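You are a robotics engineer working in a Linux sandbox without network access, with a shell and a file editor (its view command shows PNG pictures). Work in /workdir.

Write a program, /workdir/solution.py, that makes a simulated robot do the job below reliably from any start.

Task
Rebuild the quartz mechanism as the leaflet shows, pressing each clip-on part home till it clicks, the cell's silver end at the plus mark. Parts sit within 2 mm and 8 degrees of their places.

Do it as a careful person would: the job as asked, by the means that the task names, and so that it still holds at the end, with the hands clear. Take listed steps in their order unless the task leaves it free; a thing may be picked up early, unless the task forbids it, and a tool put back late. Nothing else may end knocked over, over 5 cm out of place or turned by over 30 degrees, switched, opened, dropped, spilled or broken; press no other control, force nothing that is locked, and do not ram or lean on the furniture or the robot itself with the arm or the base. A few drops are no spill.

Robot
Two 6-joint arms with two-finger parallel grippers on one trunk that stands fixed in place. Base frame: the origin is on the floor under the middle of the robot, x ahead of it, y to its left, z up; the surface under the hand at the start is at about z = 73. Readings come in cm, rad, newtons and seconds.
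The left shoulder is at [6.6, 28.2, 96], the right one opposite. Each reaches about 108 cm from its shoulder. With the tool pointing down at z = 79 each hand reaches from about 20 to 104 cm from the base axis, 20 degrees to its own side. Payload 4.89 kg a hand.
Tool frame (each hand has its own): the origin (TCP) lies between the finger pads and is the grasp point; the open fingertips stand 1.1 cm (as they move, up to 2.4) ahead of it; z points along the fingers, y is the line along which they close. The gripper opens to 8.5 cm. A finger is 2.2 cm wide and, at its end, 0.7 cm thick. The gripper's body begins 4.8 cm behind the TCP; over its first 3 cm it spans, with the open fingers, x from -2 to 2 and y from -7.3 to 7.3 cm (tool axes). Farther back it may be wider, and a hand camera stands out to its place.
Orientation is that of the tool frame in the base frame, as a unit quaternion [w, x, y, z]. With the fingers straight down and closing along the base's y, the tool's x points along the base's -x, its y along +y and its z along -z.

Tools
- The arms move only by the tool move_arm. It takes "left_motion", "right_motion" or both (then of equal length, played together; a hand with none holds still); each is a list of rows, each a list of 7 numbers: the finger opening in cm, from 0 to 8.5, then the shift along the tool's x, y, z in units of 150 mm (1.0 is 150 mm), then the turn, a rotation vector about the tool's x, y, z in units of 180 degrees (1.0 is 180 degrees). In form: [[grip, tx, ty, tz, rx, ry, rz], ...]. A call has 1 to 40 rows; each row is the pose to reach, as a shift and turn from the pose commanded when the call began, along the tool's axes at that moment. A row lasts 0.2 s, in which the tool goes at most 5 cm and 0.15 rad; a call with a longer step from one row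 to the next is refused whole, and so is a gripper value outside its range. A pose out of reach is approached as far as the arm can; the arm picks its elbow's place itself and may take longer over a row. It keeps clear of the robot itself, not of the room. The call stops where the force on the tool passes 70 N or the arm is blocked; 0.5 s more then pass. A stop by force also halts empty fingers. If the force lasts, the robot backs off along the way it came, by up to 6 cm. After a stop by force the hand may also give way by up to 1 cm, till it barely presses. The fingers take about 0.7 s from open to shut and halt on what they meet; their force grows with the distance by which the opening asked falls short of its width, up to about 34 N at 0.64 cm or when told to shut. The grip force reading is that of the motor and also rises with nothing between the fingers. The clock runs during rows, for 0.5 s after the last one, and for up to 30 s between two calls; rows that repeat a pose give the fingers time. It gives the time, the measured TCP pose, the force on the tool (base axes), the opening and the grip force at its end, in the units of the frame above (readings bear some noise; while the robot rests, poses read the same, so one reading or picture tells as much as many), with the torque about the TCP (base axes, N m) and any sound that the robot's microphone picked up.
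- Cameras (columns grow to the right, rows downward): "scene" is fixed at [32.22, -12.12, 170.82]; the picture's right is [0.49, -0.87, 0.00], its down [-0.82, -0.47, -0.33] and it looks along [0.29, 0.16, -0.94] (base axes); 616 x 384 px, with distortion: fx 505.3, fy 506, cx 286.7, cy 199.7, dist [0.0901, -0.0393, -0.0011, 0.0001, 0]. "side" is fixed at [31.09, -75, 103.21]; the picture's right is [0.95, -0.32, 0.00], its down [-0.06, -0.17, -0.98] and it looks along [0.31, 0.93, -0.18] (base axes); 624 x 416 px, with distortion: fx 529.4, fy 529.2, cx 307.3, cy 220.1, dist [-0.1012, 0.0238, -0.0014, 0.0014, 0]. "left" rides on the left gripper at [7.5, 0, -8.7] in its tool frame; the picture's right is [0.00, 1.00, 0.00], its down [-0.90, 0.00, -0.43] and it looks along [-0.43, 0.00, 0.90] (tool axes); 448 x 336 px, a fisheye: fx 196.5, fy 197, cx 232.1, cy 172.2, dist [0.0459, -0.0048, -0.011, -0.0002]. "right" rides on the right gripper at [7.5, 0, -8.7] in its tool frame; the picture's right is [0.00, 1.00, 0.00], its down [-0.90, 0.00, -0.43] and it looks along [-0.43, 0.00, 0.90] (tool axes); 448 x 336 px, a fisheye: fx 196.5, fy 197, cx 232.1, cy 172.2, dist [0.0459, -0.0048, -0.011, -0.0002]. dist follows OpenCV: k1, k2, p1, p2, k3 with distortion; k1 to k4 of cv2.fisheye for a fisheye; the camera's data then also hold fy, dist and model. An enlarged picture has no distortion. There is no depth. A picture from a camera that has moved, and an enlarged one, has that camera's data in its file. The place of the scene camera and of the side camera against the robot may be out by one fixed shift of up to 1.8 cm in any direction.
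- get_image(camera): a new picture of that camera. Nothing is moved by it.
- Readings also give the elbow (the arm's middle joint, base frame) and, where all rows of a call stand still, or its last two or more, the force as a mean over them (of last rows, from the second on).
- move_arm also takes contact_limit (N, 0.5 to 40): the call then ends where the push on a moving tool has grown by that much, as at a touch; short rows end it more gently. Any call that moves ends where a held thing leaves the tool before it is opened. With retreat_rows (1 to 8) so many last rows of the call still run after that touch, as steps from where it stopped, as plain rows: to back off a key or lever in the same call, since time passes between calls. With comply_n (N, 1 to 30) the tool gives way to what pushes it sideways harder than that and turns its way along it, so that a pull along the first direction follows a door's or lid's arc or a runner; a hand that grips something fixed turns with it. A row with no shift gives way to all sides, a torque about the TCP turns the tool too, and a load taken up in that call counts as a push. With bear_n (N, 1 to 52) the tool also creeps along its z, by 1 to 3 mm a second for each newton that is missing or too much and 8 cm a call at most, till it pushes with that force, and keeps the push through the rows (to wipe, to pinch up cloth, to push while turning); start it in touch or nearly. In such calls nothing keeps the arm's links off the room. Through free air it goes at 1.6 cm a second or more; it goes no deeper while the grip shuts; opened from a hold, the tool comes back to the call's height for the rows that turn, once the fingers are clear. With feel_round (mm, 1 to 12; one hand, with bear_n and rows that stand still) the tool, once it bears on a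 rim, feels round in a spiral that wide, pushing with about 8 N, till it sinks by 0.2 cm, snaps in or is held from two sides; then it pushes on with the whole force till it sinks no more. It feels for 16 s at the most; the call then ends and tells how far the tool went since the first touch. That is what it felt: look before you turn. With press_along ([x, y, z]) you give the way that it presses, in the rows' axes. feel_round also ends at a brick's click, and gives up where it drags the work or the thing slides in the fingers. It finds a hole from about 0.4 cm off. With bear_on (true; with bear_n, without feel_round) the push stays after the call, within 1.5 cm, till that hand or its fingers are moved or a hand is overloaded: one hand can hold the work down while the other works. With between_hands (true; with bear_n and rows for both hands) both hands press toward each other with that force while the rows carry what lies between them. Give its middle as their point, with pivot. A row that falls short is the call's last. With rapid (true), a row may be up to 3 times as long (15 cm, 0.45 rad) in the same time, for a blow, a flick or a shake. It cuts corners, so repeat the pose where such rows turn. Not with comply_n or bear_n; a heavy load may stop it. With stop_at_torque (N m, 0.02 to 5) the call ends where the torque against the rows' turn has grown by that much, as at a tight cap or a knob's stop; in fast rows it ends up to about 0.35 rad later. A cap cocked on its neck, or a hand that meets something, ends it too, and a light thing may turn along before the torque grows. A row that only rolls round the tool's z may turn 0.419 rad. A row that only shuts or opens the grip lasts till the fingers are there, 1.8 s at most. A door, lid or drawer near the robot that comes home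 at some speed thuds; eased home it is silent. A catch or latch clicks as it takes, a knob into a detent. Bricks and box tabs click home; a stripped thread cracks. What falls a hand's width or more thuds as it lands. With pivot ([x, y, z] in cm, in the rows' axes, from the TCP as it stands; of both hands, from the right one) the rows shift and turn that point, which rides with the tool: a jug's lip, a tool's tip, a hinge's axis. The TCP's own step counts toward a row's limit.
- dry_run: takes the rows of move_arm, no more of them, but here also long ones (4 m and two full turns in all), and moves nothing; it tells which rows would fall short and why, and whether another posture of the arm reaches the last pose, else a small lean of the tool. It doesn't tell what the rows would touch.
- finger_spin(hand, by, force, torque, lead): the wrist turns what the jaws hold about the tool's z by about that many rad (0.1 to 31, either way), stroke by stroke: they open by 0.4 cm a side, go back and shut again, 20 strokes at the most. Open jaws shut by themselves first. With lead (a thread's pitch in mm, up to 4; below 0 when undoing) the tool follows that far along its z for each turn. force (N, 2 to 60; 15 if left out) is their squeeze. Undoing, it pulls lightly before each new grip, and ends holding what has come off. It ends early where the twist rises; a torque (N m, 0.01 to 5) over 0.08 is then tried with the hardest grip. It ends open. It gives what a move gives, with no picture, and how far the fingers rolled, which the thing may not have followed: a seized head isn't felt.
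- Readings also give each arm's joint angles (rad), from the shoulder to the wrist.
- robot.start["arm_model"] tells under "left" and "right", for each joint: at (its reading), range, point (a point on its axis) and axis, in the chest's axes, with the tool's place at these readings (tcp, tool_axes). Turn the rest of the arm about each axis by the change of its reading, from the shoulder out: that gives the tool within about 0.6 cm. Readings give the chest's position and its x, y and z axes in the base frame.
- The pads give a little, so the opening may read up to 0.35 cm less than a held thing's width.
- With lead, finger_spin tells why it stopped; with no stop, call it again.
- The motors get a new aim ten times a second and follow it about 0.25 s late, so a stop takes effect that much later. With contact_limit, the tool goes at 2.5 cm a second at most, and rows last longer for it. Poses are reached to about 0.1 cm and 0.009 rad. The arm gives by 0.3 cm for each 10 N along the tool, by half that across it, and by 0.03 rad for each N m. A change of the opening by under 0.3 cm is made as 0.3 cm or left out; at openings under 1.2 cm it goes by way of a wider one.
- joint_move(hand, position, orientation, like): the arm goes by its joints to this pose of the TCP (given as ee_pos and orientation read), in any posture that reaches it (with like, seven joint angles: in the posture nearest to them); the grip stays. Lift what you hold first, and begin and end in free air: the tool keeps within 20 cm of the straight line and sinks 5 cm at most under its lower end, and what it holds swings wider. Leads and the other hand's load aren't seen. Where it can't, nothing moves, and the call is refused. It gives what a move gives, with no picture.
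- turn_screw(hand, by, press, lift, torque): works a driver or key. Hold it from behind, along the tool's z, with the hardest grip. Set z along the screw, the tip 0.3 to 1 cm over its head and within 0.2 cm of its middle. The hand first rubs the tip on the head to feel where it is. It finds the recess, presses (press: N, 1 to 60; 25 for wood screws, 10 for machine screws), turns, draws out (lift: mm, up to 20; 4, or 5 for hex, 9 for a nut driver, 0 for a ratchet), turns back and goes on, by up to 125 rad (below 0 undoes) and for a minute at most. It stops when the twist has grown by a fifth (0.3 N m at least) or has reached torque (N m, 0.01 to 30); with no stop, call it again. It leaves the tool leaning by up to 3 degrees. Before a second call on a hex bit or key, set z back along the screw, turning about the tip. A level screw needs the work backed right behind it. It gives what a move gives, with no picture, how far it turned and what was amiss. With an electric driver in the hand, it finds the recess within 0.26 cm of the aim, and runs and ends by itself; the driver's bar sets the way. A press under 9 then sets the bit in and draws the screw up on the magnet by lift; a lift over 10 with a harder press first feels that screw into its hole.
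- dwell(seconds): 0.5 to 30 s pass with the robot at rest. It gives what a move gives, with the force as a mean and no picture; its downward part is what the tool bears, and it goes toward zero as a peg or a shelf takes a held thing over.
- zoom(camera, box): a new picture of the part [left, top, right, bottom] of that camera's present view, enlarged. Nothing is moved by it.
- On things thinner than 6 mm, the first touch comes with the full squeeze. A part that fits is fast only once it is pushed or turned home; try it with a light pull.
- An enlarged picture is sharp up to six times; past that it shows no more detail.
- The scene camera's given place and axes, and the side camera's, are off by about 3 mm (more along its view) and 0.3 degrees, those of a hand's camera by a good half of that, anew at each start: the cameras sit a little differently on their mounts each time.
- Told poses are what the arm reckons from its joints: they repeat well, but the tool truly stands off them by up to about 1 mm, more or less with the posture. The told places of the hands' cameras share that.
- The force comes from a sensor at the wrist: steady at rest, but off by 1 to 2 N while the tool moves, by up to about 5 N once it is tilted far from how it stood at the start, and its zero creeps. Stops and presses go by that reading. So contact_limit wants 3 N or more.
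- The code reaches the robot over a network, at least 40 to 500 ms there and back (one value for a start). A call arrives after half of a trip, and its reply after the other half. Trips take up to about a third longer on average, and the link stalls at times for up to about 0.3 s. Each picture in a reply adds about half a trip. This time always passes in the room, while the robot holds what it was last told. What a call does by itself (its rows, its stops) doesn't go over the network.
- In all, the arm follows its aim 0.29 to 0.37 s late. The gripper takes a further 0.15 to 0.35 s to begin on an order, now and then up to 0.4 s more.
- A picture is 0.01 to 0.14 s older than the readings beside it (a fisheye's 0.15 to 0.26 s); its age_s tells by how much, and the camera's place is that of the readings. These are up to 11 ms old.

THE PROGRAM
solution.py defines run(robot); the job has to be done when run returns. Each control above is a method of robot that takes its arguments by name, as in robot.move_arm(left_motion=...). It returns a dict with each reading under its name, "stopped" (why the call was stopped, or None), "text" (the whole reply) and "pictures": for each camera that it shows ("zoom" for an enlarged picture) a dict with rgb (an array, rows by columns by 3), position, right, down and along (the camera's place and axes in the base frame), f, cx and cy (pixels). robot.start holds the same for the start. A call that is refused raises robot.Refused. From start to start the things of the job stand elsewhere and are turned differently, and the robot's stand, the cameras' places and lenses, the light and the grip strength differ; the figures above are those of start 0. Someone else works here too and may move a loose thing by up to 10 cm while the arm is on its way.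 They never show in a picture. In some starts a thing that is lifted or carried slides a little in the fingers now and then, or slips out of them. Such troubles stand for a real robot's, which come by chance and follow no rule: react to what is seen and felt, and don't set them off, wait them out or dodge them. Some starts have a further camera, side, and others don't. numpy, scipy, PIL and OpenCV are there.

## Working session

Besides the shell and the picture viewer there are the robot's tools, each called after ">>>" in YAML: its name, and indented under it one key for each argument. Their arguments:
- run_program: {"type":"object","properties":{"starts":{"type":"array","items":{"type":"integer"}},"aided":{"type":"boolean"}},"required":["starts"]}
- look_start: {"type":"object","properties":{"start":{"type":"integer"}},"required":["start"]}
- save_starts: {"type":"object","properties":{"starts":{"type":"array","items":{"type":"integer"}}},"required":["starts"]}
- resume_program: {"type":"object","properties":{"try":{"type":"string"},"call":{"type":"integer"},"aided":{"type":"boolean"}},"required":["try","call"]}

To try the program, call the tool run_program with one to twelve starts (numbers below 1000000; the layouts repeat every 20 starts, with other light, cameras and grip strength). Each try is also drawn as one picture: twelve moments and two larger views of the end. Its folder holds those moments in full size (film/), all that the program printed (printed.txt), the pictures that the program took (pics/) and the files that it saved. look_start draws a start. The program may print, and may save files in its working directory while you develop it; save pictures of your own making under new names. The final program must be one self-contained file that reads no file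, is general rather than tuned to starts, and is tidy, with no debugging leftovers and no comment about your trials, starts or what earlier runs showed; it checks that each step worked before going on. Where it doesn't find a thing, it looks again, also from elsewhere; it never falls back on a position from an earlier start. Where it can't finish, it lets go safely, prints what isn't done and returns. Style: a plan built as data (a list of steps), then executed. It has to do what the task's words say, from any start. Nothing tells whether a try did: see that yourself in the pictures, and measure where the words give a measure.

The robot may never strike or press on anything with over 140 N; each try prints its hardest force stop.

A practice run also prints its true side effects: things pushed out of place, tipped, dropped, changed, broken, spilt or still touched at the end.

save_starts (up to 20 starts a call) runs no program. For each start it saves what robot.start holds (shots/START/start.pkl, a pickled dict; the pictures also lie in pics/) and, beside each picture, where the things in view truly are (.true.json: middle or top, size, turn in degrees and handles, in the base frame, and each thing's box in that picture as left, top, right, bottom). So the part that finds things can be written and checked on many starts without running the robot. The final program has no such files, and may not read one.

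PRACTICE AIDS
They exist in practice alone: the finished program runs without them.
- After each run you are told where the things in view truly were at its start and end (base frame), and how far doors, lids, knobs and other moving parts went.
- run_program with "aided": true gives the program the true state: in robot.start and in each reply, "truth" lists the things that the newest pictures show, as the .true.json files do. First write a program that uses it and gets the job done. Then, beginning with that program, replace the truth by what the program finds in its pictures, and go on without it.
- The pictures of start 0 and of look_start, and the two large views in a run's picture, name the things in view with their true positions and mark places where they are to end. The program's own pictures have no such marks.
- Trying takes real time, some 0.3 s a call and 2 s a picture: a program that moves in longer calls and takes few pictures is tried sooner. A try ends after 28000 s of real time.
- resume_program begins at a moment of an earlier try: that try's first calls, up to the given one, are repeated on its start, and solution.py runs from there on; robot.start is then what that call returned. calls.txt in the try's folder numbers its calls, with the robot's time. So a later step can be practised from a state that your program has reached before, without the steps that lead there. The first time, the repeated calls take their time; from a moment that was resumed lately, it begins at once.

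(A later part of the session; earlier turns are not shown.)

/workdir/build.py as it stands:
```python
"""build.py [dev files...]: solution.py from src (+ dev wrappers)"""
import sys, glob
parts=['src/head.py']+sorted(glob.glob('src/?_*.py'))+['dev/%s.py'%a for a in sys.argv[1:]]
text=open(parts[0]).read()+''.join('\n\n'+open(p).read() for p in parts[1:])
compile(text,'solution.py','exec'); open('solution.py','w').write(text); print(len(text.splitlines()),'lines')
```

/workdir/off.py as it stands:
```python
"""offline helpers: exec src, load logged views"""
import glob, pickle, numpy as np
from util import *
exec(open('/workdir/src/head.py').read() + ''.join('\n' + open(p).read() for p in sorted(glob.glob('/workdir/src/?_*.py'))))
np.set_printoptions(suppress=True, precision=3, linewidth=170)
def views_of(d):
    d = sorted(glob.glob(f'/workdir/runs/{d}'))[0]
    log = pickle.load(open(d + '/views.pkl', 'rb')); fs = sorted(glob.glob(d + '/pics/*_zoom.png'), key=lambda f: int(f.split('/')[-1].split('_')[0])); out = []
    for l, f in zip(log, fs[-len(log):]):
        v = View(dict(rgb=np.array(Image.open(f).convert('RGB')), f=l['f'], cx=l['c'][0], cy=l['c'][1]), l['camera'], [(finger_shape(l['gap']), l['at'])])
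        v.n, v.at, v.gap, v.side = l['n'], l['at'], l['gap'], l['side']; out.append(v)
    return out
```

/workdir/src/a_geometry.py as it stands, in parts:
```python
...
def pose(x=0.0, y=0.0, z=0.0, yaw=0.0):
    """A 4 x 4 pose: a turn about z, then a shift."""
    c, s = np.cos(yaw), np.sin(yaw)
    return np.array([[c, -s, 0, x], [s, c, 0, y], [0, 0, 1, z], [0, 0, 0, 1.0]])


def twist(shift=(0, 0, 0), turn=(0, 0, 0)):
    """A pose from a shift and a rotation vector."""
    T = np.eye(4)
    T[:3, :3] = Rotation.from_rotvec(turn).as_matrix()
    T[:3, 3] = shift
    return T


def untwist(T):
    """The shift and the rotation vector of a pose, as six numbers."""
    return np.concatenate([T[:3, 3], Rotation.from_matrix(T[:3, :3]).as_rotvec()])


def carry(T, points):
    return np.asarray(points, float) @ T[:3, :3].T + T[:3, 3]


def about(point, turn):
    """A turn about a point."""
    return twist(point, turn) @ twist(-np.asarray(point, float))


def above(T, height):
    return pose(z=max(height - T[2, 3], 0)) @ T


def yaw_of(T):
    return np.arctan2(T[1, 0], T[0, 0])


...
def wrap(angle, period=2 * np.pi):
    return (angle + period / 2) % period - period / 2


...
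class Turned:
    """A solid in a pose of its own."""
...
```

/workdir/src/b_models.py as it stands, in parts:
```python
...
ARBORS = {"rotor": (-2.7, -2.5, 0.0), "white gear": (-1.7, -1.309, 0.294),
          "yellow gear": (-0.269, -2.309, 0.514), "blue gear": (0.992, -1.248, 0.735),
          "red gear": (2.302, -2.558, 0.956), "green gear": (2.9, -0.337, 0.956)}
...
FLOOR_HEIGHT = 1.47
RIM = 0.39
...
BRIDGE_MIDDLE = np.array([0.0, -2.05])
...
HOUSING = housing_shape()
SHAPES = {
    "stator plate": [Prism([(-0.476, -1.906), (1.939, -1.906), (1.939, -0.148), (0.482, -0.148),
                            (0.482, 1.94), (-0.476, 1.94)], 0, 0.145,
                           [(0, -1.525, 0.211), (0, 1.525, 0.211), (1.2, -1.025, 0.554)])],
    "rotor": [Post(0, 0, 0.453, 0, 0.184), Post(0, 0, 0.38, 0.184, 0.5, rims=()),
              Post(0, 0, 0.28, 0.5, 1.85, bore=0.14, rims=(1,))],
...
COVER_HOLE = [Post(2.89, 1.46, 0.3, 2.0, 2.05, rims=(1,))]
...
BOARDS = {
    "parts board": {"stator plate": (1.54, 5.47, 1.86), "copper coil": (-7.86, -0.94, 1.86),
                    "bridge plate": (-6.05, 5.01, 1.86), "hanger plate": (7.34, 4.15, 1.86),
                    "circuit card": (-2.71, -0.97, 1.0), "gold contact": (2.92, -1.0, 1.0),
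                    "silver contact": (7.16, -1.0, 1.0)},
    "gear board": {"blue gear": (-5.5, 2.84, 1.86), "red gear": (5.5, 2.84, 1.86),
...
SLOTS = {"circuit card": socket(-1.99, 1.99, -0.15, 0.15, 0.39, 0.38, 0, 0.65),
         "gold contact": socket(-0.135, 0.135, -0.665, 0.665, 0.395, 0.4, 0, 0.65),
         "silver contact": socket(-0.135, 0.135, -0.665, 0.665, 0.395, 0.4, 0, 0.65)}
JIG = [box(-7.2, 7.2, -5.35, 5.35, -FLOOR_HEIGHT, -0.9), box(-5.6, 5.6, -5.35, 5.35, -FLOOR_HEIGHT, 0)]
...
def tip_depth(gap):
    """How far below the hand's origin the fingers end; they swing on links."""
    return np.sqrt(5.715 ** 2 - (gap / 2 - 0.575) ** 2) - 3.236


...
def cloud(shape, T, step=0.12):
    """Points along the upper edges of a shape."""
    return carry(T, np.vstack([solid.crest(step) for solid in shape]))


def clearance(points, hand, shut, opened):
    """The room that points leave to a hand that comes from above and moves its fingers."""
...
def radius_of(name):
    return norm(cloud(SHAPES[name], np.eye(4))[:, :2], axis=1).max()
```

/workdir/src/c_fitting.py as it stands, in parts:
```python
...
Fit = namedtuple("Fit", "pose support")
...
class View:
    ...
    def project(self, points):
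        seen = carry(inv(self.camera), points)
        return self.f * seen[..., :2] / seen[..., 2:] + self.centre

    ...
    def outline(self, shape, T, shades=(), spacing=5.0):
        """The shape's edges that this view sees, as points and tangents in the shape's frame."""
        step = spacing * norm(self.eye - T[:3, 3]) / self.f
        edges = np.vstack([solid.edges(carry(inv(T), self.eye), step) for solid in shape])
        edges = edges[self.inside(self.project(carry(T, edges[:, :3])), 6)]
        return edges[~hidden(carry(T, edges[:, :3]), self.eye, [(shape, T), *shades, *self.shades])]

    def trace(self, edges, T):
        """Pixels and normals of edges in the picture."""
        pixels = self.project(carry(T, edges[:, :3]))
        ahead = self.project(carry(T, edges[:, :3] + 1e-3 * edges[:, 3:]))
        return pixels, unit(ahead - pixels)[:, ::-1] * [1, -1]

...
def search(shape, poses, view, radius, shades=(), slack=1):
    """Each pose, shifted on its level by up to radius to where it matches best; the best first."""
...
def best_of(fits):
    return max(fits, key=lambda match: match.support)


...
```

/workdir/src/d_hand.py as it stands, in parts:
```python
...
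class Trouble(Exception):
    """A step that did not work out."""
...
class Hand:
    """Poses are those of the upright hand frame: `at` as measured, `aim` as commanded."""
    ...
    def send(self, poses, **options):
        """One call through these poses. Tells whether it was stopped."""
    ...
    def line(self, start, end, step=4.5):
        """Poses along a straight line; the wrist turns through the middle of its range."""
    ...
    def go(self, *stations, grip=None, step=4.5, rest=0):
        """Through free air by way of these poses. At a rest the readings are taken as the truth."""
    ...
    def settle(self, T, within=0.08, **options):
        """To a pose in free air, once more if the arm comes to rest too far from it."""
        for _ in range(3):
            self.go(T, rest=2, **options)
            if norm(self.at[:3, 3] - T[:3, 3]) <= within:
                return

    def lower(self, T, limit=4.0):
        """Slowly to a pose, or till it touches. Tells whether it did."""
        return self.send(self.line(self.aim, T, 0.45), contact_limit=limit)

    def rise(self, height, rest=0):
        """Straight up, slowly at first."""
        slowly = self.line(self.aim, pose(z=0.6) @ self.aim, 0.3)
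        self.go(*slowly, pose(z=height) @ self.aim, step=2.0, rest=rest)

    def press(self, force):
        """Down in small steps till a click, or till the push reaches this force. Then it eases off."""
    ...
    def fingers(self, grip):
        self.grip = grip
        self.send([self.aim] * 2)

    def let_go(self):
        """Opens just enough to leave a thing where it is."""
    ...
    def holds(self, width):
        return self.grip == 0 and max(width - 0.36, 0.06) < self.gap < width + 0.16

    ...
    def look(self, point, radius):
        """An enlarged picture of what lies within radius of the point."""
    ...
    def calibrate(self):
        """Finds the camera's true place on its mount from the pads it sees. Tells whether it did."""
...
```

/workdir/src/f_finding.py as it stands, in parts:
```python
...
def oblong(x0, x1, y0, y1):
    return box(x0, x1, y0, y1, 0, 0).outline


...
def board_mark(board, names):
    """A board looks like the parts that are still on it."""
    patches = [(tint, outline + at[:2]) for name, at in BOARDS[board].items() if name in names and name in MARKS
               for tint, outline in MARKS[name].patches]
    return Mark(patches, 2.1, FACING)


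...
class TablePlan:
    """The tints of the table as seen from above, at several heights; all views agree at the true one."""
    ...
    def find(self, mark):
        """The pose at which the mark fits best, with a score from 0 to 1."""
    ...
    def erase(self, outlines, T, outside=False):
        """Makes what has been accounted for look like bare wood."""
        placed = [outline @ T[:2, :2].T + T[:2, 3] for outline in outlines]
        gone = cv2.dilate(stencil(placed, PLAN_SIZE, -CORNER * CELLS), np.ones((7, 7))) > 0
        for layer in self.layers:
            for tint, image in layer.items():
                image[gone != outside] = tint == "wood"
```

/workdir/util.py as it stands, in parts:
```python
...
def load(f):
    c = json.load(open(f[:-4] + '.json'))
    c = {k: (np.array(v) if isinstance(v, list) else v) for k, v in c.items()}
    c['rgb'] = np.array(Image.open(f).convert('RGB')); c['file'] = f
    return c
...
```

```bash
cd /workdir && cat > src/head.py <<'E'
"""Rebuilds the quartz mechanism, part by part, in the order of its leaflet.

The hand cameras find the parts by colour, then measure them by fitting edge models: where each
lies, how it sits in the fingers and where its seat is. The last millimetres go by feel.
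"""

import re
from collections import Counter, namedtuple

import cv2
import numpy as np
from numpy.linalg import inv, norm
from scipy.spatial.transform import Rotation
E
cat > src/e_parts.py <<'E'
# ---------------------------------------------------------------- how each part is held and seated

def tips(x, y, z, heading, pitch=0.0, roll=0.0):
    """A place for the point between the fingertips; heading is the camera's side, in degrees."""
    return pose(x, y, z, np.radians(heading)) @ twist(turn=np.radians([roll, pitch, 0]))


def hand_at(fingertips, gap):
    return fingertips @ pose(z=tip_depth(gap))


# seat: its place in the housing. grip: the fingertips in its own frame. width: between the pads.
# entry: how far over its seat it first meets its pins or slot. teeth: how many a round part has.
# push: where shut fingers can press it. clips: whether it clicks home. drop: how far over its seat
# it is let go. hang: how it turns between the pads. backed: the housing has to be held against it.
Part = namedtuple("Part", "seat grip width entry teeth push clips drop hang backed",
                  defaults=(None, None, False, 0.03, np.eye(4), False))


def gear(name, heading, teeth):
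    x, y, z = ARBORS[name]
    entry = (3.4 if name == "green gear" else 1.8) - z
    return Part(pose(x, y, z), tips(0, 0, 1.4 - z, heading), 0.56, entry, teeth)


def contact(side):
    return Part(pose(side * 2.692, 3.351), tips(0, 0.3, 1.36, -90), 0.128, 0.485, clips=True,
                push=tips(side * 0.33, 0, 1.8, -90), hang=about((0, 0, 1.55), (0, -side * 0.085, 0)))


PARTS = {
    "stator plate": Part(pose(-3.9, -1.475), tips(0, 0.7, 0.0, -90, -10), 0.96, 0.81, drop=0.52),
    "rotor": gear("rotor", -50, 0),
    "copper coil": Part(pose(-3.9, -1.475, 0.145), tips(0, 0.6, 0.72, -90), 1.0, 0.67),
    "circuit card": Part(pose(-0.7, 0.661), tips(1.95, 0, 1.4, 180), 0.166, 0.485, clips=True,
                         push=tips(0, 0.4, 1.85, 180)),
    "white gear": gear("white gear", -128, 40),
    "yellow gear": gear("yellow gear", -52, 46),
    "blue gear": gear("blue gear", -58, 43),
    "green gear": gear("green gear", -160, 26),
    "red gear": gear("red gear", -60, 49),
    "bridge plate": Part(pose(*BRIDGE_MIDDLE, 1.935), tips(0.6, -1.2, -0.25, -90), 7.6, 0.43, clips=True,
                         push=tips(0.4, -0.2, 0.296, -90)),
    "silver contact": contact(-1),
    "gold contact": contact(1),
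    "smoky cover": Part(pose(0, -1.8, RIM), tips(0, 0, 1.1, 0), 5.88, 0.71, clips=True, push=tips(0, 0, 2.1, -90)),
    "hanger plate": Part(pose(0, 5.397), tips(0, 0.8, -0.4, -90), 3.0, 0.6, clips=True, backed=True,
                         push=tips(0, 1.05, 0.135, -90)),
    "setting wheel": Part(pose(2.9, -0.337, 2.62), tips(0, 0, 0.4, -90), 1.5, 0.78, teeth=0, clips=True,
                          push=tips(0, 0, 1.13, -90)),
    "red cell": Part(pose(0, 3.351, 0.6), tips(0, 0, 0.4, 0), 1.44, 0.9, clips=True, push=tips(0, 0, 1.44, -90)),
}
LOOSE = ["red cell", "yellow gear", "white gear", "setting wheel", "rotor", "smoky cover"]


def phases(name, T):
    """The pose, turned through the ways in which a gear's teeth may stand."""
    teeth = PARTS[name].teeth
    return [T @ pose(yaw=2 * np.pi * k / 5 / teeth) for k in range(5)] if teeth else [T]
E
cat > src/g_seeing.py <<'E'
# ---------------------------------------------------------------- where everything is

SEEN = 0.4


class Scene:
    """The poses of the things, and the ways to measure them in pictures."""

    def __init__(self):
        self.where, self.placed = {}, []
        self.board_of = {name: board for board, names in BOARDS.items() for name in names}

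    def seat(self, name):
        return self.where["housing"] @ PARTS[name].seat

    def middle(self, name):
        return carry(self.where[name], (0, 0, 0.6))

    def built(self):
        """What stands in the housing and may hide something."""
        return [(SHAPES[name], self.seat(name)) for name in self.placed if name != "smoky cover"]

    def obstacles(self, name):
        """Points on all that a hand could meet while it takes this part."""
        others = [other for other in self.where if other not in (name, "leaflet", self.board_of.get(name))]
        return np.vstack([cloud(SHAPES[other], self.seat(other) if other in self.placed else self.where[other])
                          for other in others])

    def leaflet(self):
        return cloud(SHAPES["leaflet"], self.where["leaflet"], 0.8)

    def set_board(self, board, T):
        self.where[board] = T
        for name, home in self.board_of.items():
            if home == board:
                self.where[name] = T @ pose(*BOARDS[board][name])

    def read_plan(self, plan):
        """Finds all that is still to be fitted. Gives the names of what it does not find."""
        for name in ("housing", "leaflet"):
            if name not in self.where:
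                found = plan.find(MARKS[name])
                if found.support < 0.35:
                    return [name]
                self.where[name] = pose(z=FLOOR_HEIGHT * (name == "housing")) @ found.pose
        plan.erase([BENCH], self.where["housing"], outside=True)
        plan.erase([JIG[0].outline, oblong(-1.5, 1.5, 4, 7.9 if "hanger plate" in self.placed else 5.9)],
                   self.where["housing"])
        plan.erase([oblong(-21, 21, 0, 3)], self.where["leaflet"])
        missing = []
        for board in BOARDS:
            names = [name for name, home in self.board_of.items() if home == board]
            mark = board_mark(board, names)
            if mark.patches:
                found = plan.find(mark)
                if found.support > 0.3:
                    self.set_board(board, found.pose)
                elif board not in self.where:
                    missing.append(board)
                    continue
            slots = [SLOTS[name][0].outline + BOARDS[board][name][:2] for name in names if name in SLOTS]
            plan.erase([outline for _, outline in mark.patches] + slots, self.where[board])
        for name in dict.fromkeys([*LOOSE, *PARTS]):
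            if name not in self.placed and name not in self.board_of:
                found = plan.find(MARKS[name]) if name in MARKS else Fit(None, 0.0)
                if found.support < 0.25:
                    missing.append(name)
                    self.where.pop(name, None)
                else:
                    self.where[name] = found.pose
                    plan.erase([outline for _, outline in MARKS[name].patches], found.pose)
        return missing

    def rests(self, name):
        """The ways in which a part may lie about where it was last seen."""
        T = self.where[name]
        if name in self.board_of or T[2, 3] > TABLE and self.inside("housing", T, 0, JIG[1]):
            return [T]
        T, edge, heights = pose(*T[:2, 3], TABLE, yaw_of(T)), 2.8 if name == "red cell" else 1.2, {0.0}
        for other in (*BOARDS, "smoky cover"):
            if other in self.where and other not in (name, *self.placed) and self.inside(other, T, edge):
                heights.add(self.where[other][2, 3] - TABLE + SHAPES[other][0].z1)
                heights -= {0.0} if self.inside(other, T, -edge) else set()
        rests = [pose(z=height) @ T for height in heights]
        if name == "red cell" and len(heights) > 1:
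            rests += [T @ twist((0, 0, 0.55), (0, lean, 0)) for lean in (-0.22, 0.22)]
        return rests

    def inside(self, other, T, margin, block=None):
        half = (block or SHAPES[other][0]).outline.max(axis=0)
        return (np.abs(carry(inv(self.where[other]), T[:3, 3])[:2]) < half + margin).all()

    def measure(self, name, view):
        """Measures a part where it waits. Tells whether it is there."""
        shape, before = SHAPES[name], self.where[name]
        if name in SLOTS:
            found = self.measure_in_slot(name, view)
        else:
            turns = [0] if PARTS[name].teeth is not None else np.radians([-8, -4, 0, 4, 8])
            starts = [P @ pose(yaw=turn) for T in self.rests(name) for P in phases(name, T) for turn in turns]
            play = [0.3, 0.3, 0.06, 0.002, 0.03 if name == "red cell" else 0.002, 0.1]
            found = best_of(fit(shape, start.pose, [view], play) for start in search(shape, starts, view, 1.0)[:3])
        if found.support < SEEN:
            return False
        T = found.pose
        if name == "smoky cover":
            T = max((T, T @ pose(yaw=np.pi)),
                    key=lambda P: fit(COVER_HOLE, P, [view], [0.02] * 2 + [0] * 4, reaches=(3, 2)).support)
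        if name in self.board_of:
            board, turn = self.board_of[name], wrap(yaw_of(T) - yaw_of(before)) * (radius_of(name) > 1.8)
            self.set_board(board, pose(*T[:2, 3], 0, turn) @ pose(*-before[:2, 3]) @ self.where[board])
        self.where[name] = T
        return True

    def measure_in_slot(self, name, view):
        """A thin part leans in its slot. Gives the pose in which it would stand upright there."""
        plate, axis = SHAPES[name][0], np.array([1, 0, 0] if name == "circuit card" else [0, 1, 0])
        starts = [self.where[name] @ pose(yaw=turn) for turn in np.radians([-4, 0, 4])]
        tried = []
        for lean in (-0.09, 0, 0.09):
            leaning = [Turned(plate, about((0, 0, 0.33), axis * lean))]
            start = search(SLOTS[name] + leaning, starts, view, 0.9)[0].pose
            tried.append((fit(SLOTS[name] + leaning, start, [view], [0.3, 0.3, 0.04, 0, 0, 0.05]), leaning))
        found, leaning = max(tried, key=lambda pair: pair[0].support)
        there = fit(leaning, found.pose, [view], [0.05, 0.05, 0, *(axis * 0.03)], [(SLOTS[name], found.pose)])
        return Fit(found.pose, min(found.support, there.support))

    def measure_held(self, name, hand, held, view):
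        """The pose of a part in the hand's frame; it may have slid since it was last seen there."""
        shape, pads = SHAPES[name], hand.at @ pose(z=0.2 - tip_depth(hand.gap))
        roll, spin = 0.03 if "contact" in name else 0.003, 0.05 if PARTS[name].teeth else 0.01
        T = hand.at @ held
        start = search(shape, phases(name, T), view, 0.25)[0].pose if PARTS[name].teeth is not None else T
        found = fit(shape, start, [view], [0.1, 0.05, 0.03, roll, 0.02, spin], frame=pads)
        slid = [P for down in (0, 0.25, 0.5) for pitch in np.radians([-12, -6, 0, 6, 12])
                for P in phases(name, pads @ twist((0, 0, -down), (0, pitch, 0)) @ inv(pads) @ T)]
        other = best_of(fit(shape, start.pose, [view], [0.3, 0.05, 0.3, roll, 0.15, spin], frame=pads)
                        for start in search(shape, slid, view, 0.6)[:2])
        found = other if other.support > found.support + 0.1 else found
        if found.support < SEEN - 0.1:
            raise Trouble(f"the {name} is not to be seen in the fingers")
        return inv(hand.at) @ found.pose

    def measure_housing(self, views, shades=()):
        """Measures the housing on its jig, looking farther if it is not where it was."""
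        before, shades = self.where["housing"], [*self.built(), *shades]
        for radius, turns in ((0.35, [0]), (1.2, range(-8, 9, 2))):
            start = search(HOUSING, [before @ pose(yaw=np.radians(turn)) for turn in turns], views[0], radius, shades)
            found = fit(HOUSING, start[0].pose, views, [0.1, 0.1, 0.05, 0.002, 0.002, 0.01], shades,
                        reaches=(8, 6, 4, 3, 2, 2))
            if found.support > SEEN:
                self.where["housing"] = pose(*found.pose[:2, 3], TABLE + FLOOR_HEIGHT, yaw_of(found.pose))
                return pose(*found.pose[:3, 3], yaw_of(found.pose))
        raise Trouble("the housing is not to be seen")

    def is_seated(self, name, view):
        shape, seat = SHAPES[name], self.seat(name)
        shades = [*self.built(), (HOUSING, self.where["housing"])]
        start = search(shape, phases(name, seat), view, 0.15, shades)[0].pose
        found = fit(shape, start, [view], [0.1, 0.1, 0.05, 0.01, 0.01, 0.05], shades)
        return found.support > SEEN - 0.1 and norm(found.pose[:3, 3] - seat[:3, 3]) < 0.3
E
cat > src/h_work.py <<'E'
# ---------------------------------------------------------------- the work

TRAVEL, LOOKOUT = 83.4, 109.0


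class Workshop:
    """The steps of the job. Each raises Trouble if it did not work."""

    def __init__(self, robot):
        self.hands = [Hand(robot, side) for side in ("right", "left")]
        self.scene, self.hand = Scene(), None
        self.held = self.source = self.backing = None

    # ---- getting about

    def travel(self, hand, goal, **options):
        """To a pose from above, keeping low and going round the leaflet."""
        start, end = above(hand.aim, TRAVEL), above(goal, TRAVEL)
        leaflet, back = self.scene.leaflet(), -self.scene.where["leaflet"][:3, 1]
        needed = min(2.5, *(clearance(leaflet, T, 0, 8.5) - 0.2 for T in (start, end)))
        detours = [[twist(far * back) @ T for T in ends]
                   for far in (6, 12, 20) for ends in ([start], [end], [start, end])]
        for detour in ([], *detours, [above(start, LOOKOUT), above(end, LOOKOUT)]):
            route = [start, *detour, end]
            if all(clearance(leaflet, T, 0, 8.5) > needed
                   for a, b in zip(route, route[1:]) for T in hand.line(a, b, 2.0)):
                break
        hand.go(*route, goal, **options)

    def park(self, hand):
        self.travel(hand, pose(42, 42 * hand.sign, 103, np.pi))

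    def choose_hand(self, name):
        """Takes the arm that has to stretch least, and gets the other one out of its way."""
        places = [self.scene.where[name][:2, 3], self.scene.where["housing"][:2, 3]]

        def stretch(hand):
            across = max(-hand.sign * places[0][1] - 20, 0)
            return max(norm(place - hand.pivot) for place in places) + 20 * across - 4 * (hand is self.hand)

        chosen = min(self.hands, key=stretch)
        if self.hand not in (None, chosen):
            self.park(self.hand)
        self.hand = chosen
        return chosen

    def clear_hands(self, _=None):
        if self.hand:
            self.park(self.hand)
        self.hand = None

    # ---- looking round

    def check_cameras(self, _):
        for hand in self.hands:
            for x in (49.5, 45, 54, 41):
                hand.go(above(hand.aim, LOOKOUT), pose(x, 4 + 20 * hand.sign, LOOKOUT, np.pi), grip=2.0, rest=3)
                if hand.calibrate():
                    break

    def survey(self, wanted=None):
        """Looks over the whole bench, and again from elsewhere if something is missing."""
        self.clear_hands()
        for ahead, aside in ((0, 0), (-4, 7), (3, -5)):
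            views = []
            for hand in self.hands:
                y = 4 + hand.sign * (20 + aside)
                for x in (49.5 + ahead, 75 + ahead):
                    hand.go(above(hand.aim, LOOKOUT), pose(x, y, LOOKOUT, np.pi), grip=8.5, rest=4)
                    views += [hand.look((x + dx, y + dy, TABLE), 13.5) for dx in (-12.5, 8.5) for dy in (-11.5, 11.5)]
                hand.go(pose(42, 42 * hand.sign, LOOKOUT, np.pi))
            missing = [name for name in self.scene.read_plan(TablePlan(views)) if name == wanted or name not in PARTS]
            if not missing:
                return
        raise Trouble("not found: " + ", ".join(missing))

    def locate_housing(self, _):
        hand, housing = self.choose_hand("housing"), self.scene.where["housing"]
        self.travel(hand, housing @ hand_at(tips(0, 0, 7.5, -90), 8.5), grip=8.5, rest=3)
        self.scene.measure_housing([hand.look(housing[:3, 3], 8)])

    # ---- taking a part

    def grasp_of(self, name):
        """The hand's pose for taking a part, the opening to come with, and the part's pose in the hand."""
        part, T, hand = PARTS[name], self.scene.where[name], self.hand
        if part.teeth is not None:
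            grips = [pose(yaw=turn - yaw_of(T)) @ part.grip for turn in np.radians(np.arange(0, 360, 10))]
        elif name in ("red cell", "smoky cover"):
            grips = [part.grip, part.grip @ pose(yaw=np.pi)]
        else:
            grips = [part.grip]
        T = T if name == "red cell" else pose(*T[:3, 3], yaw_of(T))
        near, leaflet = self.scene.obstacles(name), self.scene.leaflet()
        near = near[norm(near[:, :2] - T[:2, 3], axis=1) < 12]

        def merit(choice):
            grasp, opening, _ = choice
            room = min(clearance(near, grasp, part.width, opening), clearance(leaflet, grasp, 0, 3) - 1, 0.6)
            wrist = abs(hand.twist_of(grasp))
            return room + 0.4 * (opening - part.width) - 0.1 * wrist - 5 * (wrist > 2.85)

        return max(((T @ hand_at(grip, part.width), min(part.width + more, 8.5), inv(hand_at(grip, part.width)))
                    for grip in grips for more in (1.0, 0.6)), key=merit)

    def sight(self, name):
        """Goes over a part and measures it; surveys the bench again if it is gone."""
        for _ in range(3):
            if name in self.scene.where:
                hand = self.choose_hand(name)
                for higher in (0, 1.5):
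                    grasp = self.grasp_of(name)[0]
                    hover = above(pose(z=2.5) @ grasp, TABLE + 7.6)
                    self.travel(hand, pose(z=higher) @ hover, grip=8.5 if PARTS[name].width > 2 else 3.0, rest=3)
                    if self.scene.measure(name, hand.look(self.scene.middle(name), radius_of(name) + 1.5 + higher)):
                        return hand
            self.survey(name)
        raise Trouble(f"the {name} is not to be found")

    def take(self, name):
        if self.held is not None:
            return
        part, hand = PARTS[name], self.sight(name)
        grasp, opening, held = self.grasp_of(name)
        if abs(wrap(yaw_of(grasp) - yaw_of(hand.aim))) > 0.25:
            self.travel(hand, above(grasp, TABLE + 7.6))
        hand.go(above(grasp, hand.aim[2, 3]), grip=opening)
        ready = pose(z=1.3) @ grasp
        if hand.aim[2, 3] - ready[2, 3] > 1.6 and hand.lower(ready):
            raise Trouble(f"the way down to the {name} is blocked")
        hand.settle(ready, 0.1)
        if hand.lower(grasp) and hand.at[2, 3] > grasp[2, 3] + 0.2:
            raise Trouble(f"the fingers met something over the {name}")
        if abs(hand.at[2, 3] - grasp[2, 3]) > 0.08:
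            hand.send([pose(z=np.clip(grasp[2, 3] - hand.at[2, 3], -0.2, 0.2)) @ hand.aim] * 2)
        hand.fingers(0)
        if not hand.holds(part.width):
            raise Trouble(f"the fingers missed the {name}")
        self.source, hand.clicked = hand.at, False
        self.held = twist(carry(inv(hand.at), grasp[:3, 3]) * (1, 0, 1)) @ held @ part.hang
        self.scene.board_of.pop(name, None)
        hand.rise(2.5, rest=3)
        self.look_in_hand(name)

    def look_in_hand(self, name):
        hand = self.hand
        if not hand.holds(PARTS[name].width):
            raise Trouble(f"the {name} is not in the fingers")
        view = hand.look(carry(hand.at @ self.held, (0, 0, 0.4)), radius_of(name) + 1.5)
        self.held = self.scene.measure_held(name, hand, self.held, view)
        return view

    # ---- fitting it

    def seated_hand(self, name, housing):
        """The hand's pose when the part that it holds is home."""
        part, held = PARTS[name], self.held
        if part.teeth is not None:
            held = held @ pose(yaw=-yaw_of(held) - yaw_of(part.grip))
        return housing @ part.seat @ inv(held)

    def insert(self, name):
        """Sets the part on its pins or into its slot, feeling round the place that the camera gives."""
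        part, hand, scene = PARTS[name], self.hand, self.scene
        hover = max(part.entry + 0.5, {"stator plate": 2.6, "rotor": 2.6, "smoky cover": 3.2}.get(name, 0))
        self.travel(hand, pose(z=hover) @ self.seated_hand(name, scene.where["housing"]), rest=3)
        views = [hand.look(scene.where["housing"][:3, 3], 7.5), self.look_in_hand(name)]
        home = self.seated_hand(name, scene.measure_housing(views, [(SHAPES[name], hand.at @ self.held)]))
        ready = pose(z=part.entry + 0.25) @ home
        if hover > part.entry + 0.8:
            hand.go(above(home, hand.aim[2, 3]))
            if hand.lower(ready):
                raise Trouble(f"the way down is blocked for the {name}")
        hand.settle(ready, 0.07)
        ways = [(0, 1), (0, -1)] if name in SLOTS else [(0, 1), (0.87, -0.5), (-0.87, -0.5)]
        for x, y in [(0, 0)] * 2 + [far * np.array(way) for far in (0.07, -0.13) for way in ways]:
            aside = twist(home[:3, :3] @ (x, y, 0)) @ home
            hand.send([pose(z=part.entry + up) @ aside for up in (0.25, 0.25, 0.05, -0.1, -0.25, -0.45, -0.45)])
            if not hand.holds(part.width):
                raise Trouble(f"the {name} left the fingers")
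            if hand.clicked or hand.at[2, 3] - home[2, 3] < part.entry - 0.17:
                break
            hand.send([pose(z=0.7) @ hand.aim])
        else:
            raise Trouble(f"the {name} does not go in")
        end = twist((*(0.012 * hand.force[:2]), part.drop + 0.45 - part.entry)) @ hand.aim
        if end[2, 3] < hand.aim[2, 3] - 0.3:
            hand.lower(end, 8.0)
        else:
            hand.send([end] * 2)

    def back_up(self, name):
        """The other hand holds the housing down by its cover."""
        other = next(hand for hand in self.hands if hand is not self.hand)
        touch = self.scene.where["housing"] @ hand_at(tips(-3 * other.sign, -3, 2.5, -90, roll=35 * other.sign), 0)
        other.go(pose(z=3.4) @ touch @ pose(z=15), grip=0)
        self.backing = other
        other.go(pose(z=1.4) @ touch, step=2.5, rest=1)
        if not other.lower(pose(z=-0.3) @ touch):
            raise Trouble("the other hand does not feel the cover")
        other.send([pose(z=-0.25) @ other.aim] * 3)

    def stand_back(self, _=None):
        if self.backing:
            other, self.backing = self.backing, None
            other.go(pose(z=1.5) @ other.aim, pose(z=1.5) @ other.aim @ pose(z=15))
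            self.park(other)

    def press_held(self, name):
        self.hand.press(24)

    def release(self, name):
        self.hand.let_go()
        self.held, self.scene.where[name] = None, self.scene.seat(name)
        self.hand.rise(3.0)

    def press_home(self, name):
        """If it has not clicked yet, shut fingers press on its middle."""
        hand = self.hand
        if not hand.clicked:
            touch = self.scene.seat(name) @ hand_at(PARTS[name].push, 0)
            hand.go(above(hand.aim, touch[2, 3] + 3), pose(z=3) @ touch, grip=0)
            hand.settle(pose(z=1) @ touch)
            hand.lower(pose(z=-0.3) @ touch)
            hand.press(44)
            hand.rise(3.0)
        if not hand.clicked:
            raise Trouble(f"the {name} did not click")

    def inspect(self, name):
        hand, seat = self.hand, self.scene.seat(name)
        hand.go(hand.aim, grip=8.5, rest=4)
        seen = self.scene.is_seated(name, hand.look(carry(seat, (0, 0, 0.4)), radius_of(name) + 1.5))
        if not (seen or hand.clicked):
            raise Trouble(f"the {name} is not in its seat")
        self.scene.placed.append(name)

    # ---- after trouble

    def recover(self, name):
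        """Lifts the hands clear; a part that is not properly held is let go."""
        self.stand_back()
        hand = self.hand
        if hand:
            if not (self.held is not None and hand.holds(PARTS[name].width)):
                self.held = None
                if hand.grip == 0:
                    hand.let_go()
            hand.rise(max(TRAVEL - hand.aim[2, 3], 1.0), rest=1)

    def put_back(self, name):
        """Sets what is still held down where it came from."""
        if self.held is not None:
            self.travel(self.hand, pose(z=2.5) @ self.source)
            self.hand.lower(self.source)
            self.hand.let_go()
            self.held = None
            self.hand.rise(3.0)
E
cat > src/i_plan.py <<'E'
# ---------------------------------------------------------------- the plan

Step = namedtuple("Step", "action subject")
ATTEMPTS = 5


def make_plan():
    """The steps in order. After trouble, work goes back to the first step with the same subject."""
    plan = [Step("check_cameras", "cameras"), Step("survey", "bench"), Step("locate_housing", "bench")]
    for name, part in PARTS.items():
        actions = [("take", True), ("insert", True), ("back_up", part.backed), ("press_held", part.clips),
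                   ("release", True), ("press_home", part.clips), ("stand_back", part.backed), ("inspect", True)]
        plan += [Step(action, name) for action, needed in actions if needed]
    return plan + [Step("clear_hands", "hands")]


def run(robot):
    shop, plan, failures = Workshop(robot), make_plan(), Counter()

    def attempt(action, subject):
        try:
            getattr(shop, action)(subject)
            return True
        except (Trouble, robot.Refused) as trouble:
            print(f"{action} ({subject}): {trouble}")
            return False

    index = 0
    while index < len(plan):
        action, subject = plan[index]
        if attempt(action, subject):
            index += 1
            continue
        failures[subject] += 1
        attempt("recover", subject)
        if failures[subject] == ATTEMPTS:
            attempt("put_back", subject)
            attempt("clear_hands", subject)
            break
        index = [step.subject for step in plan].index(subject)
    left = [name for name in PARTS if name not in shop.scene.placed]
    print("Not fitted: " + ", ".join(left) if left else "The mechanism is rebuilt.")
E
cat > dev/main.py <<'E'

# ======== development wrapper
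import time as _time, pickle as _pickle, sys as _sys, traceback as _tb
from PIL import Image as _Image
_LOG, _OUT = [], open('log.txt', 'w', buffering=1)
_print0 = print
def _log(*a): _print0(*a, file=_OUT)
def print(*a): _print0(*a); _log('!!!!', *a)
class Traced:
    def __init__(s, robot):
        s._r = robot; s.start = robot.start; s.Refused = robot.Refused; s.n = 0; s.t = 0
    def __getattr__(s, name):
        f = getattr(s._r, name)
        def call(**kw):
            rep = f(**kw); s.n += 1
            if name == 'move_arm':
                side = 'left' if 'left_motion' in kw else 'right'; s.t = rep['clock']
                rows = kw.get(side + '_motion'); opt = ' '.join(f'{k[:3]}{v}' for k, v in kw.items() if 'motion' not in k)
                extra = [l[:l.find(';')] if l.startswith('stopped') else l for l in rep['text'].splitlines() if not l.startswith(('left', 'right', 'clock', 'chest')) and l.strip()]
                _log(f" c{s.n} t{rep['clock']:.0f} {side[0]} n{len(rows)} g{rows[-1][0]:.2f} {opt} -> {rep[side+'_ee_pos']} gap {rep[side+'_finger_gap']} F {rep.get(side+'_mean force', rep[side+'_contact_force'])}", ' | '.join(extra)[:260])
            elif 'heard' in rep['text'].lower(): _log(' c%d' % s.n, name, 'HEARD', rep['text'][-200:])
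            return rep
        return call
_fit0, _count = fit, [0]
def _overlay(v, items, shades=(), scale=2):
    im = cv2.resize((255 * (v.rgb / 255.) ** 0.7).astype(np.uint8), None, fx=scale, fy=scale, interpolation=cv2.INTER_CUBIC)
    for k, (shape, T) in enumerate(items):
        E = v.outline(shape, T, shades, 3)
        if not len(E): continue
        uv = np.round((v.trace(E, T)[0] + .5) * scale - .5).astype(int); im[uv[:, 1], uv[:, 0]] = im[uv[:, 1], uv[:, 0] + 1] = (0, 255, 0)
    return im[::-1, ::-1]
def _name(shape):
    return 'housing' if shape is HOUSING else 'hole' if shape is COVER_HOLE else next((k for k, v in SHAPES.items() if v is shape), 'other')
_FITS = []
def fit(shape, T, views, play, shades=(), **kw):
    out = _fit0(shape, T, views, play, shades, **kw); _count[0] += 1
    F = kw.get('frame', T); d = untwist(inv(F) @ out.pose @ inv(T) @ F); dp = F[:3, :3].T @ (out.pose[:3, 3] - T[:3, 3])
    _log(f"   fit{_count[0]} {_name(shape)} {_sys._getframe(1).f_code.co_qualname.split('.')[1]} pic{[getattr(v,'n','?') for v in views]} sup {out.support:.2f} at {out.pose[:3,3].round(3)} yaw {np.degrees(yaw_of(out.pose)):.1f} d {dp.round(2)} r {np.degrees(d[3:]).round(1)}")
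    _FITS.append((_count[0], shape if _name(shape) == 'other' else _name(shape), out.pose, [v.n for v in views], [(_name(s), P) for s, P in shades if _name(s) != 'other']))
    return out
_look0 = Hand.look
def _look(self, *a, **k):
    v = _look0(self, *a, **k); v.n = self.robot.n
    _LOG.append(dict(n=v.n, side=self.side, at=self.at, gap=self.gap, camera=v.camera, f=v.f, c=v.centre, row=v.finger_row))
    return v
Hand.look = _look
_find0 = TablePlan.find
def _find(self, mark):
    f = _find0(self, mark); _log('   find', next((k for k, v in MARKS.items() if v is mark), 'board'), round(f.support, 2), f.pose[:3, 3].round(1), round(np.degrees(yaw_of(f.pose)))); return f
TablePlan.find = _find
_held0 = Scene.measure_held
def _held(self, name, hand, held, view):
    out = _held0(self, name, hand, held, view); _log('   HELD', name, out[:3, 3].round(3), 'change', (out - held)[:3, 3].round(3), 'tilt', np.degrees(np.arcsin(out[:2, 2])).round(1)); return out
Scene.measure_held = _held
_seated0 = Workshop.seated_hand
def _seated(self, name, housing):
    out = _seated0(self, name, housing); _log('   HOME', out[:3, 3].round(3)); return out
Workshop.seated_hand = _seated
def _state(shop):
    return dict(n=shop.hands[0].robot.n, scene=shop.scene.__dict__, hands=[{k: v for k, v in h.__dict__.items() if k != 'robot'} for h in shop.hands], hand=shop.hands.index(shop.hand) if shop.hand else None,
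                rest={k: v for k, v in shop.__dict__.items() if k not in ('hands', 'scene', 'hand', 'backing')})
def _save():
    _pickle.dump(_LOG, open('views.pkl', 'wb'))
    _pickle.dump([(i, s if isinstance(s, str) else 'other', P, n, sh) for i, s, P, n, sh in _FITS], open('fits.pkl', 'wb'))
def _wrap(action):
    f = getattr(Workshop, action)
    def g(self, subject=None):
        if _sys._getframe(1).f_code.co_name == 'attempt':
            r = self.hands[0].robot; _log(f'== {action} {subject} c{r.n} t{r.t:.0f}')
            if action == 'take': _pickle.dump(_state(self), open(f'ck{r.n}.pkl', 'wb')); _save()
        return f(self, subject)
    setattr(Workshop, action, g)
for _a in {s.action for s in make_plan()} | {'recover', 'put_back'}: _wrap(_a)
np.set_printoptions(suppress=True)
_run0, _init0, _plan0 = run, Workshop.__init__, make_plan
def run(robot):
    global make_plan
    robot = Traced(robot)
    if RESUME:
        st = _pickle.load(open(RESUME, 'rb')); robot.n = st['n']
        def init(self, robot):
            self.hands = [Hand.__new__(Hand) for _ in range(2)]; self.scene = Scene(); self.scene.__dict__.update(st['scene']); self.__dict__.update(st['rest']); self.backing = None
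            for h, d in zip(self.hands, st['hands']): h.__dict__.update(d); h.robot = robot
            self.hand = None if st['hand'] is None else self.hands[st['hand']]
        Workshop.__init__ = init
        make_plan = lambda: [s for s in _plan0()[3:] if s.subject not in st['scene']['placed']]
    try: _run0(robot)
    except Exception: _log(_tb.format_exc()); raise
    finally: _save(); _print0('sim time', robot.t, 'cpu', round(_time.process_time()))
RESUME = None
E
python3 build.py main && python3 - <<'E'
from off import *
# offline check of survey reading + grasp choice on the recorded surveys
import time
class H:
    def __init__(s,side): s.sign=1 if side=='left' else -1; s.pivot=np.array([6,42.*s.sign])
    twist_of=Hand.twist_of; line=Hand.line
for s in (0,3,5,9):
    V=views_of(f'024_start{s}')[2:]; V=[v for i,v in enumerate(V) if i%5<4]
    for v in V: v.finger_row=v.project(carry(v.at,(1.2,0,-tip_depth(v.gap)-.1)))[1]
    sc=Scene(); t0=time.time(); print(s, sc.read_plan(TablePlan(V)), round(time.time()-t0))
    w=Workshop.__new__(Workshop); w.scene=sc; w.hands=[H('right'),H('left')]; w.hand=None; w.park=lambda h:None
    out=[]
    for n in PARTS:
        h=w.choose_hand(n); t0=time.time(); g,o,held=w.grasp_of(n)
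        out.append(f"{n[:5]} {'l' if h.sign>0 else 'r'} {np.degrees(h.twist_of(g)):.0f} o{o-PARTS[n].width:.1f} c{clearance(sc.obstacles(n),g,PARTS[n].width,o):.1f} L{clearance(sc.leaflet(),g,0,3):.0f} rests{len(sc.rests(n))}")
        sc.placed.append(n)
    print(' | '.join(out), round(time.time()-t0,2))
E
```

```text
1430 lines
0 [] 15
stato r -9 o1.0 c2.1 L6 rests1 | rotor l -4 o1.0 c13.0 L34 rests1 | coppe l 32 o1.0 c1.0 L13 rests1 | circu l -53 o1.0 c1.9 L12 rests1 | white l -1 o1.0 c0.5 L15 rests1 | yello l 2 o1.0 c4.2 L6 rests1 | blue  l -2 o1.0 c4.9 L17 rests1 | green l 4 o1.0 c4.7 L20 rests1 | red g l -3 o1.0 c4.7 L14 rests1 | bridg l 32 o0.9 c3.7 L9 rests1 | silve r -4 o1.0 c2.3 L16 rests1 | gold  r -8 o1.0 c3.7 L14 rests1 | smoky l -71 o1.0 c1.8 L20 rests1 | hange r -4 o1.0 c11.8 L11 rests1 | setti r -78 o1.0 c6.4 L2 rests1 | red c l -11 o1.0 c8.9 L29 rests1 0.03
3 [] 15
stato r -18 o1.0 c2.1 L8 rests1 | rotor l -1 o1.0 c15.2 L39 rests1 | coppe r -27 o1.0 c1.0 L13 rests1 | circu r -112 o1.0 c1.9 L13 rests1 | white r -1 o1.0 c2.9 L5 rests1 | yello l -0 o1.0 c2.0 L9 rests1 | blue  l 2 o1.0 c5.2 L15 rests1 | green l -4 o1.0 c4.6 L19 rests1 | red g l 0 o1.0 c5.7 L15 rests1 | bridg r -24 o0.9 c2.8 L9 rests1 | silve r -15 o1.0 c2.1 L18 rests1 | gold  r -19 o1.0 c3.7 L16 rests1 | smoky r -28 o1.0 c9.0 L30 rests1 | hange r -13 o1.0 c6.4 L13 rests1 | setti r -1 o1.0 c8.8 L32 rests1 | red c r 90 o1.0 c1.0 L19 rests4 0.03
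5 [] 15
stato r -11 o1.0 c2.1 L3 rests1 | rotor l 4 o1.0 c2.5 L5 rests1 | coppe l 25 o1.0 c1.0 L11 rests1 | circu l -61 o1.0 c1.9 L9 rests1 | white l 36 o1.0 c0.7 L14 rests1 | yello l 3 o1.0 c-0.1 L12 rests2 | blue  l 2 o1.0 c5.1 L16 rests1 | green l -4 o1.0 c4.6 L18 rests1 | red g l 0 o1.0 c9.3 L11 rests1 | bridg l 25 o0.9 c3.7 L6 rests1 | silve r -8 o1.0 c2.3 L12 rests1 | gold  r -11 o1.0 c3.7 L11 rests1 | smoky l -26 o1.0 c4.8 L22 rests1 | hange r -7 o1.0 c9.7 L8 rests1 | setti l 4 o1.0 c6.2 L22 rests1 | red c l 44 o1.0 c0.4 L17 rests4 0.04
9 [] 16
stato r -16 o1.0 c2.1 L10 rests1 | rotor l -4 o1.0 c9.2 L37 rests1 | coppe l 33 o1.0 c1.0 L16 rests1 | circu l -51 o1.0 c1.9 L15 rests1 | white l 5 o1.0 c2.1 L25 rests1 | yello l 3 o1.0 c0.7 L5 rests1 | blue  l 3 o1.0 c5.6 L9 rests1 | green l 4 o1.0 c4.1 L14 rests1 | red g l 2 o1.0 c5.1 L10 rests1 | bridg l 33 o0.9 c3.0 L11 rests1 | silve l 44 o1.0 c2.3 L20 rests1 | gold  l 41 o1.0 c3.7 L18 rests1 | smoky l 34 o1.0 c4.6 L27 rests1 | hange l 41 o1.0 c13.8 L15 rests1 | setti l -4 o1.0 c0.4 L22 rests2 | red c l 35 o1.0 c2.9 L22 rests1 0.04
```

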